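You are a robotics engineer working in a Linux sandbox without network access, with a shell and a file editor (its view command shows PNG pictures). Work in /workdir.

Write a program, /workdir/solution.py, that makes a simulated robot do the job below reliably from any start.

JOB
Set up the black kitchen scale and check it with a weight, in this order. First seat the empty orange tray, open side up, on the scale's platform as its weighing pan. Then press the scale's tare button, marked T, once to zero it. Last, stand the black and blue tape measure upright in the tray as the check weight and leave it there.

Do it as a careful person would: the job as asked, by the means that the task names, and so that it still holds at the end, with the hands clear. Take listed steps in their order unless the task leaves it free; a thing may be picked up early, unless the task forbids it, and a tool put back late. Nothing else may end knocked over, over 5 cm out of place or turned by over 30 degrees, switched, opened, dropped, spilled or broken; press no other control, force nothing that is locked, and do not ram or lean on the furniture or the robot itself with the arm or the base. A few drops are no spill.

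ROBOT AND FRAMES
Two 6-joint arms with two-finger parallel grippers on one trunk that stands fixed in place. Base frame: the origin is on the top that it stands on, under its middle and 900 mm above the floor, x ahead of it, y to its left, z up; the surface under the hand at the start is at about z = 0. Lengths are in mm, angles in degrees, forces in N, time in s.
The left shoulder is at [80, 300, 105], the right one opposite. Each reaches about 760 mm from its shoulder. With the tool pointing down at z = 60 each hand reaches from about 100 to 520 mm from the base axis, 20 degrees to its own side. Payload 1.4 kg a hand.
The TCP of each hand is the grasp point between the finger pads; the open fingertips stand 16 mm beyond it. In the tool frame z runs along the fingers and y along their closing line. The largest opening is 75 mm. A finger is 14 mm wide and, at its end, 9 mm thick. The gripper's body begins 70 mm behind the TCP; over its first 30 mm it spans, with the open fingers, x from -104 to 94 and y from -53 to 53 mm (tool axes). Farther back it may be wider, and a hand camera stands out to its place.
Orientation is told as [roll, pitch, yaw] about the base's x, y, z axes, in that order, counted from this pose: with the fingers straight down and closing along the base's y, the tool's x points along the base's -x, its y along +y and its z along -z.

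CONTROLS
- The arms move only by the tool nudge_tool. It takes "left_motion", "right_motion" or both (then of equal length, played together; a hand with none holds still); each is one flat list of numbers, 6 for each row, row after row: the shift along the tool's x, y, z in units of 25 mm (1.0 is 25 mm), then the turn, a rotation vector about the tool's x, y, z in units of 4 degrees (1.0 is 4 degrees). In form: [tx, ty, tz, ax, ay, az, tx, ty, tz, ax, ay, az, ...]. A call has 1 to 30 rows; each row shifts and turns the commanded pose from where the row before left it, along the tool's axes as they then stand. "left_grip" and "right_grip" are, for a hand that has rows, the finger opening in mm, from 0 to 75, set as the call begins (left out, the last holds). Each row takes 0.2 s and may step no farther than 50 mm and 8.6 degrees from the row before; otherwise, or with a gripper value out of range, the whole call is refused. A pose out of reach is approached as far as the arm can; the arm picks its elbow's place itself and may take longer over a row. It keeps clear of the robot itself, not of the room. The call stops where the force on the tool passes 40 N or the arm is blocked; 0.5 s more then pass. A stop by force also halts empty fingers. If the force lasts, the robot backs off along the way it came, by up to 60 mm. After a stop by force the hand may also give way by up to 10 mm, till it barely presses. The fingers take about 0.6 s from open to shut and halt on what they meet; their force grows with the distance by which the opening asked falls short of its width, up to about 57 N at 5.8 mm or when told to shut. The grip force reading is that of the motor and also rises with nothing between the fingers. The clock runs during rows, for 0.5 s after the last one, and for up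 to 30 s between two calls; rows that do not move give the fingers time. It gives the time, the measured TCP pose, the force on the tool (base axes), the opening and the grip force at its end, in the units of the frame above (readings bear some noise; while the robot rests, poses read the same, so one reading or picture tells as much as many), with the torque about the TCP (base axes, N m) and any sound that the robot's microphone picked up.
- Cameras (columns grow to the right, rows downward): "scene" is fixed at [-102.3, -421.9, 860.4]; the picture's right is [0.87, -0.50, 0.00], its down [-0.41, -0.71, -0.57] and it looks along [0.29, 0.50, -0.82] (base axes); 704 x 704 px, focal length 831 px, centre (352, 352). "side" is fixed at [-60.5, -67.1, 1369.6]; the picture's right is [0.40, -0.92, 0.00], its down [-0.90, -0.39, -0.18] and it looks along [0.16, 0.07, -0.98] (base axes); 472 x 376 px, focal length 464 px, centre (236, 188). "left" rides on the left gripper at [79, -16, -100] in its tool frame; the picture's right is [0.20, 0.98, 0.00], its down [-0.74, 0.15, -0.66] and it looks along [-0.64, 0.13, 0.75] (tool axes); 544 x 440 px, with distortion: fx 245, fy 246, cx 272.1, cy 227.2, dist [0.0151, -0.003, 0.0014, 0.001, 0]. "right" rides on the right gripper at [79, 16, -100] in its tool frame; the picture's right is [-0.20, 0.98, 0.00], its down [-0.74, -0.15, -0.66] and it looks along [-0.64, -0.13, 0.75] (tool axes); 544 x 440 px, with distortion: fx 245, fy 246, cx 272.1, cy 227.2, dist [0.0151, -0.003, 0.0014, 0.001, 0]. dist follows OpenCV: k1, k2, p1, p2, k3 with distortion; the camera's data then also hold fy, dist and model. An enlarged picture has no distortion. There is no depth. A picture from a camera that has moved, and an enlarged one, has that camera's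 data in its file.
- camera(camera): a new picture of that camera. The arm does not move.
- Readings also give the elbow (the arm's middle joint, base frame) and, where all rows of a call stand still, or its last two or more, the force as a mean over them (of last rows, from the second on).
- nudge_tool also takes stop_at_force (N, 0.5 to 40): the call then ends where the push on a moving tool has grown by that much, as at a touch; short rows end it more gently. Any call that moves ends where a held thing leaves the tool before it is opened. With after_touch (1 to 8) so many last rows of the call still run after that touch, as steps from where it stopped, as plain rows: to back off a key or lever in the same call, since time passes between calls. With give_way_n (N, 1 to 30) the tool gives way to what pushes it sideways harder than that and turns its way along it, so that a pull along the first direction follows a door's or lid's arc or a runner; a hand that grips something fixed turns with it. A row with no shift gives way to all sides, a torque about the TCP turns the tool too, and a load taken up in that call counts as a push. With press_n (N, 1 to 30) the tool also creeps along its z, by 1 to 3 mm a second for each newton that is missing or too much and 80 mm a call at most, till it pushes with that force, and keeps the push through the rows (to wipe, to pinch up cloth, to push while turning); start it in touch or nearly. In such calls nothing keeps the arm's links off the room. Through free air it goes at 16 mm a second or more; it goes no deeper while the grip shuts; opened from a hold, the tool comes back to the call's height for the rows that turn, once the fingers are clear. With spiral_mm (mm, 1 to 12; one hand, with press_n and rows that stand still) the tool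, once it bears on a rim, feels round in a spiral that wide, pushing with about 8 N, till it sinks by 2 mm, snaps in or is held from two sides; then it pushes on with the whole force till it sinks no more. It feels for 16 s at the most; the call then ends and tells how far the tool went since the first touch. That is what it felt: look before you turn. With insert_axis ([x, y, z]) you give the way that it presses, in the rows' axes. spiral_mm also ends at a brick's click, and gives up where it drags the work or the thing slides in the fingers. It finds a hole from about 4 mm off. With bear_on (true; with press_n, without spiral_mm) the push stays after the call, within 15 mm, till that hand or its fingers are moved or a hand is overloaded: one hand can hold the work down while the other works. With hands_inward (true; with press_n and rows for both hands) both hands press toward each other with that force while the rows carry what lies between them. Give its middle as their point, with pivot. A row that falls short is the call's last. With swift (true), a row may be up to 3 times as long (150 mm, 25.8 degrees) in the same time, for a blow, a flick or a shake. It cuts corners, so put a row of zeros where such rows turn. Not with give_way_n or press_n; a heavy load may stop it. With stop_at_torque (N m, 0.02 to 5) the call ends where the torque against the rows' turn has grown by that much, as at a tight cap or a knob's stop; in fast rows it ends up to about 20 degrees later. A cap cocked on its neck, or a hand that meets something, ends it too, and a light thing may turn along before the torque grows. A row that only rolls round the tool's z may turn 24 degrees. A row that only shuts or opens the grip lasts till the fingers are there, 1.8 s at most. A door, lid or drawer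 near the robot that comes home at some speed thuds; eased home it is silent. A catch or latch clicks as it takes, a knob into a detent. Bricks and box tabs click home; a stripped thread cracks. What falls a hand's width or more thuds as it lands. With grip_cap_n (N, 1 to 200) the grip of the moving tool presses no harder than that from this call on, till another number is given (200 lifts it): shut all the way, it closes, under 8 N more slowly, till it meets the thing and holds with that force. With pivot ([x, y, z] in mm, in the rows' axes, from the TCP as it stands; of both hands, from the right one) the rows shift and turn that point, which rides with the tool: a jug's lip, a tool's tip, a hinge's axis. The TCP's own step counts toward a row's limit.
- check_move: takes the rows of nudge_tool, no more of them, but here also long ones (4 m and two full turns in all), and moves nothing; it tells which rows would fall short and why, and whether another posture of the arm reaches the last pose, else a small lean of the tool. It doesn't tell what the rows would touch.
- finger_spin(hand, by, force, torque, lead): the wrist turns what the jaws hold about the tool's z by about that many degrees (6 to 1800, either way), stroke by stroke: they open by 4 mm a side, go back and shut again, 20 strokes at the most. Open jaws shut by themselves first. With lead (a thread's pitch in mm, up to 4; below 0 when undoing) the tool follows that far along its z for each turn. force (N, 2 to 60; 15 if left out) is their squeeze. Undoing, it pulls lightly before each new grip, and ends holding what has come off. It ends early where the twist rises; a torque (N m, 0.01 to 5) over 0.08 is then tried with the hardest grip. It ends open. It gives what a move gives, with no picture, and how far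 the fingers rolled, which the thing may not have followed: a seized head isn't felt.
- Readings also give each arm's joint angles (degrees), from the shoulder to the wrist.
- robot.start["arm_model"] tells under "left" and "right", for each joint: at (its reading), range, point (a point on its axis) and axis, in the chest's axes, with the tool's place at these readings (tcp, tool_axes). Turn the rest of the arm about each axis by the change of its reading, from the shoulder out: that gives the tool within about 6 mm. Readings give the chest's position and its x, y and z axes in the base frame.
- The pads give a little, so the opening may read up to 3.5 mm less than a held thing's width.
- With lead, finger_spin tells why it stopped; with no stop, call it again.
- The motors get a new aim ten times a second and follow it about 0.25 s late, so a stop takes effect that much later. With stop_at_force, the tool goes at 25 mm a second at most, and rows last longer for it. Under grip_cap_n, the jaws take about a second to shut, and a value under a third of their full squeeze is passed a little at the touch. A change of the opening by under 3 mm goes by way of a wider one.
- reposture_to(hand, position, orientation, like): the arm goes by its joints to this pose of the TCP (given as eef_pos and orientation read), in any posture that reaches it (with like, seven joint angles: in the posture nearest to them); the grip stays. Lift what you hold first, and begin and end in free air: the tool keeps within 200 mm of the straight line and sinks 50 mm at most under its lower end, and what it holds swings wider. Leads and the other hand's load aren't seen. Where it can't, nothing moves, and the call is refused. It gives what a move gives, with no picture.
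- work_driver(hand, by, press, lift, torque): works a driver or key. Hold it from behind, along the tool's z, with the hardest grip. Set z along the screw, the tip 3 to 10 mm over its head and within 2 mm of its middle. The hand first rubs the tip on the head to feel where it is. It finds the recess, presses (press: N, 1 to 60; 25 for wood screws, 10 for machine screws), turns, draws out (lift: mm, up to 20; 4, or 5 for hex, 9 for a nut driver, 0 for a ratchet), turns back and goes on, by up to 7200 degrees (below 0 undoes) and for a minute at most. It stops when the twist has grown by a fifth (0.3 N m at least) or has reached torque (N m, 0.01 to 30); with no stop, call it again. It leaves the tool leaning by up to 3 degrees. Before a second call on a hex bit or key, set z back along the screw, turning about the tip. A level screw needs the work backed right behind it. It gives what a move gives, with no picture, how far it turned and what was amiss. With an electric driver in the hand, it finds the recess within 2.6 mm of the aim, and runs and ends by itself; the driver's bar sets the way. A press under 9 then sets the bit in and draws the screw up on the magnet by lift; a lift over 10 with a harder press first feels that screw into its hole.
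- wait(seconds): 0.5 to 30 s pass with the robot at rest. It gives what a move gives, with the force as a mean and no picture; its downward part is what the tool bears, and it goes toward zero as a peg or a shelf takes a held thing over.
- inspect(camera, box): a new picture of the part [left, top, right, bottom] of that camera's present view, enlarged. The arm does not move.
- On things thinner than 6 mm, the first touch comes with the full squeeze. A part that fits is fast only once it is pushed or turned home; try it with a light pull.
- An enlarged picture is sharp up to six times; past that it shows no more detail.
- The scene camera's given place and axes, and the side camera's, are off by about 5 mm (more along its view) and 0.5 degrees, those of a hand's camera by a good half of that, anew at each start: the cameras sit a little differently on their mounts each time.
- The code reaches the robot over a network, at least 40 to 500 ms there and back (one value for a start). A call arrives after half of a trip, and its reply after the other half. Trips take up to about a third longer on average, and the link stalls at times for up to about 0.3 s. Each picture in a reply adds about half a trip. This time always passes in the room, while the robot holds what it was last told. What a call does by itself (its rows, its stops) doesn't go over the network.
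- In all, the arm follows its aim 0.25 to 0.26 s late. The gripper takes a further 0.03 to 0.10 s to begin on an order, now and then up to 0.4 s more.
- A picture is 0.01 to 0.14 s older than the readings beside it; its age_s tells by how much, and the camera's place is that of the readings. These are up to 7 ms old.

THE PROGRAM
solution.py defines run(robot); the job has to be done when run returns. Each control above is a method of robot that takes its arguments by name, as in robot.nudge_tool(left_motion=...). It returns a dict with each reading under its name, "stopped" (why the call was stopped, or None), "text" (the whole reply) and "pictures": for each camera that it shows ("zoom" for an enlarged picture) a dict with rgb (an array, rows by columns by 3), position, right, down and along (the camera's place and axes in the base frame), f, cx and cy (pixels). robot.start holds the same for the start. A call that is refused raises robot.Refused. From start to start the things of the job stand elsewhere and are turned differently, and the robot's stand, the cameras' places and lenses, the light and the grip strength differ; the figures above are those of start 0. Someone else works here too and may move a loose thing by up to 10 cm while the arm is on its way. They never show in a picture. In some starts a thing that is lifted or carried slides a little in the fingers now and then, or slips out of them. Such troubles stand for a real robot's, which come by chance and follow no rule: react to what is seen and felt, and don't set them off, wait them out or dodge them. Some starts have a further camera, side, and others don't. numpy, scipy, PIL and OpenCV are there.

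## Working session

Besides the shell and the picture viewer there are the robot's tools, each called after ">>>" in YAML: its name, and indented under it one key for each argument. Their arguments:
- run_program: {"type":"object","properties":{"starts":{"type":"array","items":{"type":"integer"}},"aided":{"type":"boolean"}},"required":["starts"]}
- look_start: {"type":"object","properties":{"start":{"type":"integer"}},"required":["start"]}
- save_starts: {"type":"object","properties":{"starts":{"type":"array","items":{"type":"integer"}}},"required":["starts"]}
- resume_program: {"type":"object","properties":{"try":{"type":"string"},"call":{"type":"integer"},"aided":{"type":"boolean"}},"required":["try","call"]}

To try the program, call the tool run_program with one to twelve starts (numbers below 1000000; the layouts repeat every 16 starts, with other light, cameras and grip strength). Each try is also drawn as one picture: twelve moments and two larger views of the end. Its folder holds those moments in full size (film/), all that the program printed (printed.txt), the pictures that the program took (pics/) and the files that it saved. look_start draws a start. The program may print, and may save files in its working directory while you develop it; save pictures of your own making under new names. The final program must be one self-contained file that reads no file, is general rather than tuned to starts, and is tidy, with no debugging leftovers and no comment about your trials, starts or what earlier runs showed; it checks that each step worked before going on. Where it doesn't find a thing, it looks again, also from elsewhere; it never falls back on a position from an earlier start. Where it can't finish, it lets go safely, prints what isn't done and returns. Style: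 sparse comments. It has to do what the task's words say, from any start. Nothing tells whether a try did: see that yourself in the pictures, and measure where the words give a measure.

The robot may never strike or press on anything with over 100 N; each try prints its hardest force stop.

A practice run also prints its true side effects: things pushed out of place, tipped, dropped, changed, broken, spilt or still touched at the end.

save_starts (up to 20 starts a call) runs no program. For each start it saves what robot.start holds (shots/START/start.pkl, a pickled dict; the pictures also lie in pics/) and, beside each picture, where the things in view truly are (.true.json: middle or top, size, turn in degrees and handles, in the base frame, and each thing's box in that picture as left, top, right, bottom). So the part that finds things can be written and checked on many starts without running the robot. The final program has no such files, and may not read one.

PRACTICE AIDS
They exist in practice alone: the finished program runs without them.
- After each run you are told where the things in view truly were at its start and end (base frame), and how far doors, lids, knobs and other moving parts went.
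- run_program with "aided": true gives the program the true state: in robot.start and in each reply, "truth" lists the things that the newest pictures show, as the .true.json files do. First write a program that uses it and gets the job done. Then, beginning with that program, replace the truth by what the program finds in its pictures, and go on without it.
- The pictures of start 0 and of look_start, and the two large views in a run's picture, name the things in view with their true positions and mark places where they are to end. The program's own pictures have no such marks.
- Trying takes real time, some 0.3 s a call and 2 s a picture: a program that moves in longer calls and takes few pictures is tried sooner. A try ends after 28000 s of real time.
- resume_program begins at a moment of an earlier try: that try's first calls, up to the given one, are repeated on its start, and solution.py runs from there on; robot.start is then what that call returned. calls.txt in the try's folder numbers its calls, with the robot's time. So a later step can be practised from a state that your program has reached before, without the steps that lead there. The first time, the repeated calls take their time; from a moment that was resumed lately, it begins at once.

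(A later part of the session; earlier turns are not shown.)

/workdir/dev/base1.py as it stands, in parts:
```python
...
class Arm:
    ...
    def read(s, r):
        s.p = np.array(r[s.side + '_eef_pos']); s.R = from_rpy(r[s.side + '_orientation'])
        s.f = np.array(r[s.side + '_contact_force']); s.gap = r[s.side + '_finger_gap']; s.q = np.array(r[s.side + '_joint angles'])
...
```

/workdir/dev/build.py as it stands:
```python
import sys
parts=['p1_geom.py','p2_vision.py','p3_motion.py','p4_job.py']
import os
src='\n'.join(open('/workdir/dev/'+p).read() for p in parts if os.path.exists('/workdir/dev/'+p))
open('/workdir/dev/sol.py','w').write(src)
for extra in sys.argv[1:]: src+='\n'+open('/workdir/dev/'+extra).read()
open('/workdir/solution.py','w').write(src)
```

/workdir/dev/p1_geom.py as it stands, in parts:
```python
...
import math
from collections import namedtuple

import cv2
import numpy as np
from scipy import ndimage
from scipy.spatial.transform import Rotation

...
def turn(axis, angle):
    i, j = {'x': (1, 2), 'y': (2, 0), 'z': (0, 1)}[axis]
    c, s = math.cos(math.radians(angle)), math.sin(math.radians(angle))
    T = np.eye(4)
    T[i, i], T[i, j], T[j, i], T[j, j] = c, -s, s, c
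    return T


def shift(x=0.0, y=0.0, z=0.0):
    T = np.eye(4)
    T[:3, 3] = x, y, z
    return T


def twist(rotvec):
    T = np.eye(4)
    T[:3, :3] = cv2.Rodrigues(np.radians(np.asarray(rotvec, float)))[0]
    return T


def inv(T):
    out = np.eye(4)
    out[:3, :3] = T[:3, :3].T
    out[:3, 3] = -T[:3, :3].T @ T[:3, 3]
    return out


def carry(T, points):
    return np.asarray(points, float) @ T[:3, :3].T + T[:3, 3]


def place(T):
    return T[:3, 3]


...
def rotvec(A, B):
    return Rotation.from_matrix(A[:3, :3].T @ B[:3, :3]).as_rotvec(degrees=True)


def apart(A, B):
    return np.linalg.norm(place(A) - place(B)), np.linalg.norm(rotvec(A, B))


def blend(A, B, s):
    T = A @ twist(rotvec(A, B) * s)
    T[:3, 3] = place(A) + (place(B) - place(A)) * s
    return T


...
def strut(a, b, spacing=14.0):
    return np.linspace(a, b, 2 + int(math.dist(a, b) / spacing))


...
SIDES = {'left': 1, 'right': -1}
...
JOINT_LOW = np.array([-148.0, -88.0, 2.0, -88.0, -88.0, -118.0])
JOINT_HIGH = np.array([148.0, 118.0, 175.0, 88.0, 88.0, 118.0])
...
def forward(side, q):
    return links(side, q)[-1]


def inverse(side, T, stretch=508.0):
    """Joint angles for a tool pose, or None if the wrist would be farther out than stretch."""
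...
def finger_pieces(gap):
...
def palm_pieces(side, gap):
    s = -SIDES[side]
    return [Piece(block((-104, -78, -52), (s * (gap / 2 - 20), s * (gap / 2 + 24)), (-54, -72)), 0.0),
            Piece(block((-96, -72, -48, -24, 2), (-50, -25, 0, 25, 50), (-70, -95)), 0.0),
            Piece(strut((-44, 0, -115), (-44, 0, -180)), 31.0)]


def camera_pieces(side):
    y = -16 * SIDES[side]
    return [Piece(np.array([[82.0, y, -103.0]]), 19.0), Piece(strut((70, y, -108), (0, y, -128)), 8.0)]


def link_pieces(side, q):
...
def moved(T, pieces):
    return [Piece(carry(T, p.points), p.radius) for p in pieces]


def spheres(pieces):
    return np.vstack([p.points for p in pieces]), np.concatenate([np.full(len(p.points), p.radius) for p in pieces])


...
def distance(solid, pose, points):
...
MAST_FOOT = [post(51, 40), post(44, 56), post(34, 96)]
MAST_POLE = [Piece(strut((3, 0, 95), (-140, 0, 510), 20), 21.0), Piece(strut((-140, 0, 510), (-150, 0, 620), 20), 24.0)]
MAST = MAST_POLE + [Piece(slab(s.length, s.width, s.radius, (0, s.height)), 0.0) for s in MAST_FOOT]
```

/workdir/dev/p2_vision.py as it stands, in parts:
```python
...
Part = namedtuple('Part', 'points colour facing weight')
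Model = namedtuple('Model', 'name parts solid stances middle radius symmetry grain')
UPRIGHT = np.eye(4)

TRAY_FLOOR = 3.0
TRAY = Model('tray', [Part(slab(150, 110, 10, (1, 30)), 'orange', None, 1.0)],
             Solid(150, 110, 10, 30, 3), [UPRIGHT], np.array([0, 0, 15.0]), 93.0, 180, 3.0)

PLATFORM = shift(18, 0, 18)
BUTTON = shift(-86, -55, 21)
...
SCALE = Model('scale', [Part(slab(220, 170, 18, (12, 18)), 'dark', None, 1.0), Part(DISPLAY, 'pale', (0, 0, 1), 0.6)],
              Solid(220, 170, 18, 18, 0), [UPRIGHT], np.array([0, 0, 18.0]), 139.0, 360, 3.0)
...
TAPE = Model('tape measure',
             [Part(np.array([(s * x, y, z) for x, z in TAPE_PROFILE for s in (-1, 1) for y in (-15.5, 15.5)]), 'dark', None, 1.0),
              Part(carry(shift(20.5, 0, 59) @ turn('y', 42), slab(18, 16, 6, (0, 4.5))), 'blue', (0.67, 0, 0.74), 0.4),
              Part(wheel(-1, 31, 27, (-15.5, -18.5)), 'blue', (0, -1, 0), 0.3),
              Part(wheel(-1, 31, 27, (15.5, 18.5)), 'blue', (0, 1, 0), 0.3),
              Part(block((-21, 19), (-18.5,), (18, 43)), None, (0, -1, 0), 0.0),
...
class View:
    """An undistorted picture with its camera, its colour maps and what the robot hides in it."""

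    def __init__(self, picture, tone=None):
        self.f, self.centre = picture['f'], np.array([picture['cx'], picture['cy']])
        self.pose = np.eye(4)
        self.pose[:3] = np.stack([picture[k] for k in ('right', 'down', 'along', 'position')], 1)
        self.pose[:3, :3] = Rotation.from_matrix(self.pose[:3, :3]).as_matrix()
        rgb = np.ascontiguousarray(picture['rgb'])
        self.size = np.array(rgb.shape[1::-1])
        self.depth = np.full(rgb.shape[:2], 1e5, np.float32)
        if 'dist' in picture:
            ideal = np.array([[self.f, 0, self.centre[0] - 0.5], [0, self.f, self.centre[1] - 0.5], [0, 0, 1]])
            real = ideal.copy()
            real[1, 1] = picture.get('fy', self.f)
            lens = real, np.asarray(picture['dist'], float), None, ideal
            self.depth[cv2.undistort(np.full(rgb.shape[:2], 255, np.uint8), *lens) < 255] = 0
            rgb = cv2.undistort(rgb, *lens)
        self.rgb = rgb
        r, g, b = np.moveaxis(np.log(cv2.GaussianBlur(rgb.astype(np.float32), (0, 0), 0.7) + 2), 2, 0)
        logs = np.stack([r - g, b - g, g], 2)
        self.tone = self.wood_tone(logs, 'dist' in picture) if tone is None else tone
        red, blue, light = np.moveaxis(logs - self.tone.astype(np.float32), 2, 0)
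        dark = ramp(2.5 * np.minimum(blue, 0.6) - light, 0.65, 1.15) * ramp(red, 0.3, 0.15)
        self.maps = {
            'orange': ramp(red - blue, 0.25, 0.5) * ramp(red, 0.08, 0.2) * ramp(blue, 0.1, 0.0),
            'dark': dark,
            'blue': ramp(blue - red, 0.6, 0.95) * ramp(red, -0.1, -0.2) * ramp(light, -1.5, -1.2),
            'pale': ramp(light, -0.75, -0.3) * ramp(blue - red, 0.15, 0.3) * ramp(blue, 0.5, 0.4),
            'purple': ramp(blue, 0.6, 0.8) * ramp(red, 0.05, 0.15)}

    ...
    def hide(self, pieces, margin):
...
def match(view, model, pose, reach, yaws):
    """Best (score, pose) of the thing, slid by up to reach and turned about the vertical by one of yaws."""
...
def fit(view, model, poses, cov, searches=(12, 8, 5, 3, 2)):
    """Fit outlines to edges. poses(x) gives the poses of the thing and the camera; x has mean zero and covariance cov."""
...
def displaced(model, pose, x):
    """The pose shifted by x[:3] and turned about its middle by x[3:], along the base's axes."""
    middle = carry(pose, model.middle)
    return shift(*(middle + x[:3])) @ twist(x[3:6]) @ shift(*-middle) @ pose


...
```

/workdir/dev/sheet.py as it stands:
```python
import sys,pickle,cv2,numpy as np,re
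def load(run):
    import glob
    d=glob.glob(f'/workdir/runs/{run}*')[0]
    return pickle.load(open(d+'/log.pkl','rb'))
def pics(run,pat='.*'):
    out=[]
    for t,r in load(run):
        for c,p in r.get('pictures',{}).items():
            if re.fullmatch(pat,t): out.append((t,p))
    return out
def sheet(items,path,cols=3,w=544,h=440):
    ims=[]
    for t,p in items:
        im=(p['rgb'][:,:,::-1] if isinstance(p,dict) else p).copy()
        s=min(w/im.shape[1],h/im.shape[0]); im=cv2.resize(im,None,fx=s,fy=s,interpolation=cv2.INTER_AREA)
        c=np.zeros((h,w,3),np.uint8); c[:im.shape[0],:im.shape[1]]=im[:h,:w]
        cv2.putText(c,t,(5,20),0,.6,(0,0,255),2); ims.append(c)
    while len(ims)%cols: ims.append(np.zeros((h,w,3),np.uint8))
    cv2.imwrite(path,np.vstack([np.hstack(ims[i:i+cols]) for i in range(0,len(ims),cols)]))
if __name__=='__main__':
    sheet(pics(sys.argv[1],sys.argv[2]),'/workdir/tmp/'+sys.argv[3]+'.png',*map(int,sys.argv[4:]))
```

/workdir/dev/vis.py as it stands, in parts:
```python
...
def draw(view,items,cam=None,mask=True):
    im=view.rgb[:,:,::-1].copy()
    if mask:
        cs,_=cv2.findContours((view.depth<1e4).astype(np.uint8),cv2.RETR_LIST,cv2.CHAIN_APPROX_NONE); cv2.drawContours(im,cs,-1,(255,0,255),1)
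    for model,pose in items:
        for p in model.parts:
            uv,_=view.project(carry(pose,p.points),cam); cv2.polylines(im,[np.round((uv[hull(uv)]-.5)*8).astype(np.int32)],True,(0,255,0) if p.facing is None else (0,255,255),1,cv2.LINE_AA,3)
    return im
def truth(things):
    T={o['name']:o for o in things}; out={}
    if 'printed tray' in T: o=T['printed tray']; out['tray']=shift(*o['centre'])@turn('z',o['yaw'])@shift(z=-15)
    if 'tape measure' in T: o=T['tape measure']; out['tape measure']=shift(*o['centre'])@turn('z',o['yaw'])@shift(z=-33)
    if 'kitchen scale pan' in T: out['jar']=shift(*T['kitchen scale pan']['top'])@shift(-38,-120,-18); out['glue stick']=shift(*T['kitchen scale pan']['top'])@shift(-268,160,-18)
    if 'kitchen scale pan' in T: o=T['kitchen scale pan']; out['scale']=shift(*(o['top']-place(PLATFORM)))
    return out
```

```bash
cd /workdir/dev && python3 - <<'E'
s=open('p1_geom.py').read()
s=s.replace("from collections import namedtuple\n","from collections import namedtuple\nfrom dataclasses import dataclass\n").replace("from scipy.spatial.transform","from scipy.spatial.distance import cdist\nfrom scipy.spatial.transform")
open('p1_geom.py','w').write(s)
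s=open('p2_vision.py').read()
s=s.replace("""Model = namedtuple('Model', 'name parts solid stances middle radius symmetry grain')
UPRIGHT = np.eye(4)
""","""UPRIGHT = np.eye(4)


class Model(namedtuple('Model', 'name parts solid stances middle radius symmetry grain')):
    __hash__, __eq__ = object.__hash__, object.__eq__

""")
s=s.replace("def __init__(self, picture, tone=None):\n","def __init__(self, picture, tone=None):\n")
open('p2_vision.py','w').write(s)
s=open('p1_geom.py').read()
s=s.replace("from dataclasses import dataclass\n","")
open('p1_geom.py','w').write(s)
E
cat > p3_motion.py <<'E'

# ---------------------------------------------------------------- the arms

class Setback(Exception):
    """A step went wrong; the job looks again and goes on from what it finds."""


TUCKED = (-12.0, 95.0, 85.0)
CLUTTER = 42.0
ROOMY = 25.0
OPEN = 75.0


class Room:
    """What one arm has to keep clear of."""

    def __init__(self, arm, poses, without=None):
        self.side = arm.side
        self.solids = [(solid, UPRIGHT) for solid in MAST_FOOT] + [(m.solid, pose) for m, pose in poses.items() if m is not without]
        self.balls = spheres(MAST_POLE + arm.other.pieces())
        stops = [place(poses[m])[:2] for m in (TAPE, TRAY, SCALE) if m in poses] + [place(p)[:2] for p in arm.cell.first_seen.values()]
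        self.track = np.vstack([strut(a, b, 30) for a in stops for b in stops]) if stops else np.zeros((1, 2))

    def margin(self, pieces):
        points, radii = spheres(pieces)
        nearest = (cdist(points, self.balls[0]) - self.balls[1]).min(1)
        for solid, pose in self.solids:
            nearest = np.minimum(nearest, distance(solid, pose, points))
        return (nearest - radii).min()

    def headroom(self, pieces):
        """Margin over clutter, which is taken to be low near the things of the job and taller away from them."""
        points, radii = spheres(pieces)
        away = cdist(points[:, :2], self.track).min(1) + radii / 2
        return (points[:, 2] - radii - CLUTTER - np.clip(1.3 * (away - 120), 0, 100)).min()

    def clearance(self, q, gap, working=False, load=()):
        """Least margin round the arm; working fingers may go down among the clutter."""
        tool, arm = forward(self.side, q), link_pieces(self.side, q)
        fingers = moved(tool, finger_pieces(gap) + list(load))
        body = moved(tool, palm_pieces(self.side, gap) + camera_pieces(self.side))
        (hand, thick), (own, wide) = spheres(fingers + body), spheres(arm[:2])
        return min(self.margin(fingers + body + arm[1:]), self.headroom(body if working else body + fingers) + 10,
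                   (cdist(hand, own) - wide - thick[:, None]).min())


class Arm:
    """One arm. Its readings are off by joint offsets, which are learnt from what its camera sees."""

    def __init__(self, cell, side):
        self.cell, self.side = cell, side
        self.offsets = np.zeros(9)
        self.cov = np.diag([1.0, 1, 1, 2, 3, 3, 2, 2, 2]) ** 2
        self.held, self.hold = None, None

    @property
    def other(self):
        return next(arm for arm in self.cell.arms if arm is not self)

    def reading(self, name):
        return self.cell.readings[f'{self.side}_{name}']

    @property
    def gap(self):
        return self.reading('finger_gap')

    @property
    def joints_read(self):
        a, s = self.reading('joint angles'), SIDES[self.side]
        return np.array([-s * a[0], a[1], a[3], a[4], s * (a[5] - 90), s * a[6]])

    @property
    def joints(self):
        return self.joints_read + self.offsets[:6]

    @property
    def pose(self):
        return forward(self.side, self.joints)

    def pieces(self, camera=True):
        hand = finger_pieces(self.gap) + palm_pieces(self.side, self.gap) + (camera_pieces(self.side) if camera else [])
        return moved(self.pose, hand) + link_pieces(self.side, self.joints)

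    def solve(self, T, spare=0.0):
        """Joint angles for a pose, or None if any comes within spare of its limit."""
        q = inverse(self.side, T, 511 - 2.5 * spare)
        if q is not None and np.all((JOINT_LOW + spare < q - self.offsets[:6]) & (q - self.offsets[:6] < JOINT_HIGH - spare)):
            return q

    def swing(self, stops):
        """A path that runs evenly through the joints from stop to stop."""
        path = []
        for a, b in zip(stops, stops[1:]):
            poses = [forward(self.side, q) for q in np.linspace(a, b, 7)]
            steps = 6 * max(max(d / 40, t / 7.5) for d, t in map(apart, poses, poses[1:]))
            path += list(np.linspace(a, b, 2 + int(steps))[1:])
        return path

    def glide(self, start, end, step, via=(), spare=0.0):
        """A path along straight lines that turns the tool the way round that its wrist allows, or None."""
        a, b = inverse(self.side, start, 516), self.solve(end, spare)
        if a is None or b is None:
            return None
        yaw = (b - a)[[0, 5]].sum()
        rest = turn('z', -yaw) @ end
        corners = np.array([place(start), *via, place(end)])
        along = np.r_[0, np.cumsum(np.linalg.norm(np.diff(corners, axis=0), axis=1) + 1e-6)]
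        path = []
        for s in np.linspace(0, 1, 2 + int(max(along[-1] / step, max(abs(yaw), apart(start, end)[1]) * 4 / step)))[1:]:
            T = turn('z', s * yaw) @ blend(start, rest, s)
            T[:3, 3] = [np.interp(s * along[-1], along, c) for c in corners.T]
            path.append(self.solve(T, spare - 1))
        return None if any(q is None for q in path) else path

    def rows(self, path):
        poses = [forward(self.side, q) for q in [self.joints_read] + [q - self.offsets[:6] for q in path]]
        rows = []
        for a, b in zip(poses, poses[1:]):
            d, t = apart(a, b)
            stops = [blend(a, b, s) for s in np.linspace(0, 1, 2 + int(max(d / 48, t / 8.3)))]
            rows += [np.r_[place(inv(p) @ n) / 25, rotvec(p, n) / 4] for p, n in zip(stops, stops[1:])]
        return rows

    def nudge(self, rows, gap=None, **options):
        if gap is not None:
            options[f'{self.side}_grip'] = float(gap)
        return self.cell.call('nudge_tool', **{f'{self.side}_motion': [float(v) for v in np.ravel(rows)]}, **options)

    def follow(self, path, gap=None, chunk=12):
        if path is None:
            raise Setback(f'the {self.side} hand cannot get there')
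        for part in np.array_split(np.array(path), math.ceil(len(path) / chunk)):
            reply = self.nudge(self.rows(part)[:30], gap)
            gap = None
            if reply['stopped']:
                raise Setback(f'the {self.side} arm was stopped: {reply["stopped"]}')

    def go(self, T, step=20.0, gap=None):
        self.follow(self.glide(self.pose, T, step), gap)

    def settle(self, T, within=1.5):
        for _ in range(3):
            d, t = apart(self.pose, T)
            if d > within or t > within:
                self.go(T, 10)

    def grip(self, gap, **options):
        self.nudge(np.zeros((4, 6)), gap, **options)

    def tucked(self, azimuth, roll=0.0):
        return np.array([azimuth, *TUCKED, 0.0, roll])

    def travel(self, goal, gap=None):
        """Move the empty hand to the joint angles goal by the shortest of a few ways that leaves enough room."""
        if goal is None:
            raise Setback(f'the {self.side} hand cannot get there')
        here, room, wide = self.joints, Room(self, self.cell.poses), max(self.gap, gap or 0)
        middle = (here + goal) / 2
        ends, high = (self.tucked(here[0], here[5]), self.tucked(goal[0], goal[5])), self.tucked(middle[0], middle[5])
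        ways = [[], [(middle + high) / 2], [high], [(here + ends[0]) / 2, (goal + ends[1]) / 2], ends,
                [ends[0], self.tucked(here[0]), self.tucked(goal[0]), ends[1]]]
        paths = [self.swing([here, *way, goal]) for way in ways]
        enough = min(ROOMY + 10, room.clearance(here, wide) - 2, room.clearance(goal, wide) - 2)
        margins = [min(enough, *(room.clearance(q, wide) for q in path)) for path in paths]
        if max(margins) < min(enough, 5):
            raise Setback(f'no free way for the {self.side} arm')
        self.follow(paths[int(np.argmax(margins))], gap)

    def view(self, box=None, tone=None):
        """A picture of the hand's camera, placed where the camera is believed to be."""
        if box is None:
            picture = self.cell.call('camera', camera=self.side)['pictures'][self.side]
        else:
            picture = self.cell.call('inspect', camera=self.side, box=box)['pictures']['zoom']
        view = View(picture, tone)
        view.mount = inv(forward(self.side, self.joints_read)) @ view.pose
        view.pose = self.camera(view, self.offsets)
        view.hide(self.pieces(camera=False)[:5], 3)
        view.hide(self.pieces(camera=False)[5:7] + self.other.pieces() + MAST, 8)
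        return view

    def camera(self, view, offsets):
        return forward(self.side, self.joints_read + offsets[:6]) @ shift(*offsets[6:]) @ view.mount

    def measure(self, view, model, pose, flat):
        """Fit a thing in the hand's picture. One that lies flat on a known height also tells the offsets."""
        def poses(x):
            return displaced(model, pose, x), self.camera(view, self.offsets + x[6:15]) @ shift(*x[15:18]) @ twist(x[18:])
        cov = block_diag(np.diag([15, 15, 0.5, 0.4, 0.4, 10] if flat else [15, 15, 10, 10, 10, 10]) ** 2,
                         self.cov, np.diag([1.2] * 3 + [0.5] * 3) ** 2)
        return fit(view, model, poses, cov, (18, 12, 8, 5, 3, 2))

    def learn(self, view, found):
        self.offsets = self.offsets + found.x[6:15]
        self.cov = found.cov[6:15, 6:15] + np.diag([0.15] * 6 + [0] * 3) ** 2
        view.pose = self.camera(view, self.offsets)
E
sed -i 's/^from scipy.spatial.distance/from scipy.linalg import block_diag\nfrom scipy.spatial.distance/' p1_geom.py
cat > t_hand.py <<'E'
from vis import *
TR=pickle.load(open('true_004.pkl','rb'))
s0=pickle.load(open('../shots/0/start.pkl','rb')); tr=truth(json.load(open('../shots/0/pics/000_side.true.json'))['things'])
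class C:
    def call(s,*a,**k): return s.next
c=C(); c.arms=[Arm(c,'left'),Arm(c,'right')]; c.readings=s0; ims=[]
for t,r in S.load('004'):
    if 'time_s' in r: c.readings=r
    for arm in c.arms:
        if arm.side in r.get('pictures',{}):
            c.next=r; v=arm.view(); items=[]; line=t
            for m in (SCALE,TRAY,TAPE):
                t0=time.time(); sc,p=match(v,m,tr[m.name],60,range(-15,16,5))
                line+=f' | {sc:.2f}'
                if sc<.45: continue
                f=arm.measure(v,m,p,True); chi=f.x[6:15]@np.linalg.solve(arm.cov,f.x[6:15])
                line+=f' sup {f.support:.2f} len {f.length:.0f} chi {chi:.0f}'
                if f.support>.6 and f.length>100:
                    arm.learn(v,f); items.append((m,f.pose))
                    if t in TR:
                        tc=View(dict(TR[t],rgb=np.zeros((440,544,3),np.uint8)),np.zeros(3)).pose
                        rel=inv(tr[m.name])@tc@inv(v.pose)@f.pose
                        line+=f' e {carry(rel,m.middle)-m.middle} {rotvec(UPRIGHT,rel)}'
            print(line,'off',arm.offsets[:6]); ims.append((t,draw(v,items)))
S.sheet(ims,'/workdir/tmp/a.png',5,380,308)
E
python3 build.py; python3 t_hand.py
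```

```text
L0 | 0.82 sup 0.94 len 536 chi 2 e [ 1.3  0.5 -2.3] [0.3 0.1 0.4] | 0.93 sup 1.00 len 347 chi 0 e [-0.3  0.8 -2.2] [ 0.3 -0.1  0.3] | 0.13 off [-0.4 -0.1 -0.   0.   3.3 -1.1]
L1 | 0.83 sup 0.98 len 451 chi 0 e [ 3.1  0.8 -2.6] [-0.4  0.   0.5] | 0.93 sup 1.00 len 289 chi 0 e [ 0.1  0.1 -3.2] [-0.4  0.   0.3] | 0.00 off [-0.6 -0.2 -0.1  0.3  3.7 -0.8]
L2 | 0.75 sup 0.93 len 386 chi 0 e [ 3.2  0.4 -2.2] [-0.8 -0.2  0.2] | 0.94 sup 1.00 len 273 chi 0 e [ 0.5  0.1 -3.9] [-0.8 -0.1  0.1] | 0.00 off [-0.6 -0.3 -0.1  0.4  3.9 -0.6]
L3 | 0.82 sup 0.89 len 479 chi 1 e [ 1.6 -0.1 -3.6] [ 0.8 -0.2  0.5] | 0.90 sup 1.00 len 328 chi 0 e [ 0.4  0.2 -2.4] [ 0.8 -0.4 -0. ] | 0.35 off [-0.5 -0.1  0.   0.2  3.5 -1. ]
L4 | 0.64 sup 0.71 len 314 chi 1 e [ 2.7  0.5 -4. ] [-1.1  0.9 -0.3] | 0.95 sup 1.00 len 250 chi 0 e [-0.5  1.3 -1.4] [-0.9  0.9  0.3] | 0.00 off [-0.5 -0.   0.   0.2  3.8 -1.6]
L5 | 0.65 sup 0.70 len 316 chi 0 e [ 2.5  0.5 -6.3] [-1.   1.5 -0.2] | 0.94 sup 1.00 len 254 chi 0 e [-0.4  1.  -0.6] [-0.7  1.5  0.4] | 0.00 off [-0.5 -0.  -0.1  0.2  4.  -1.9]
L6 | 0.66 sup 0.69 len 309 chi 0 e [ 2.8  0.2 -5. ] [-1.3  1.2 -0.3] | 0.95 sup 1.00 len 254 chi 0 e [-0.3  1.1 -1.1] [-1.1  1.2  0.3] | 0.00 off [-0.5  0.  -0.1  0.2  4.1 -2.1]
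L7 | 0.81 sup 0.97 len 785 chi 0 e [ 1.5  0.6 -2.4] [0.2 0.3 0.1] | 0.22 | 0.00 off [-0.5 -0.3  0.   0.4  4.1 -2.3]
L8 | 0.69 sup 0.89 len 209 chi 0 e [ 2.8 -2.1 -1.3] [-5.9  2.8  0.8] | 0.00 | 0.00 off [-0.5 -0.3  0.   0.4  4.2 -2.3]
L9 | 0.67 sup 0.92 len 216 chi 0 e [-0.  -1.9 15.9] [-0.7 10.5  1.5] | 0.00 | 0.00 off [-0.6 -0.4  0.   0.5  4.2 -2.3]
R0 | 0.85 sup 0.88 len 522 chi 0 e [-0.4 -1.7 -1.2] [-0.4  0.9  0.5] | 0.88 sup 0.99 len 487 chi 3 e [ 0.2  6.1 -4.5] [-1.5  0.1  0.2] | 0.00 off [-0.3  0.   0.1 -0.1  0.6  0.6]
R1 | 0.80 sup 0.88 len 567 chi 0 e [ 1.8 -1.  -3. ] [-2.3  0.2 -0.7] | 0.87 sup 1.00 len 351 chi 0 e [ 1.2  1.3 -4.4] [-2.3  0.6  1.4] | 0.00 off [-0.2  0.   0.1  0.1  0.6  0.5]
R2 | 0.78 sup 0.95 len 532 chi 0 e [ 2.  -0.1 -4.8] [-1.   0.1  0. ] | 0.25 | 0.00 off [-0.3  0.1  0.1  0.3  0.6  0.7]
R3 | 0.67 sup 1.00 len 98 chi 0 | 0.00 | 0.00 off [-0.3  0.1  0.1  0.3  0.6  0.7]
R4 | 0.86 sup 0.85 len 503 chi 0 e [ 2.  -0.2 -2.1] [-1.   0.2  0.4] | 0.92 sup 0.99 len 457 chi 1 e [ 0.5  6.  -5.1] [-1.6 -0.  -0. ] | 0.00 off [-0.3  0.   0.1  0.2  0.7  0.8]
R5 | 0.81 sup 0.76 len 276 chi 0 e [-6.7 -7.4 -2.7] [-1.2 -0.1 -2.3] | 0.95 sup 0.96 len 191 chi 0 e [ 2.6  5.3 -4.9] [-1.3  0.2 -0.2] | 0.73 sup 0.68 len 259 chi 0 e [-0.6 -1.3  2.2] [-0.9  1.  -0. ] off [-0.4 -0.1  0.3 -0.1  0.8  1. ]
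R6 | 0.15 | 0.76 sup 1.00 len 121 chi 0 e [ 4.4  3.9 -2.9] [-1.1 -0.3 -0.1] | 0.76 sup 0.74 len 253 chi 0 e [-1.  -1.8  1.5] [-0.9  0.4 -0.5] off [-0.4 -0.   0.4 -0.   0.7  1. ]
R7 | 0.43 | 0.83 sup 1.00 len 203 chi 0 e [ 3.1  3.9 -1.4] [-0.8 -0.4  0.2] | 0.81 sup 0.97 len 288 chi 0 e [-1.1 -1.4  1. ] [-1.   0.2  0.6] off [-0.3 -0.2  0.5 -0.2  0.8  1.1]
R8 | 0.20 | 0.17 | 0.83 sup 0.75 len 222 chi 0 e [-0.9 -2.6  1.1] [-0.4 -0.1  1.1] off [-0.3 -0.2  0.6 -0.2  0.7  1. ]
R9 | 0.64 sup 0.63 len 274 chi 0 e [-10.8  -9.6   2. ] [-0.8 -0.1  1. ] | 0.79 sup 0.79 len 160 chi 0 e [ 3.2  4.1 -1.6] [-1.1 -0.2  0.3] | 0.73 sup 0.79 len 236 chi 0 e [-0.9 -1.2  1.8] [-0.9  0.5  0.3] off [-0.2 -0.1  0.5 -0.   0.5  0.9]
```

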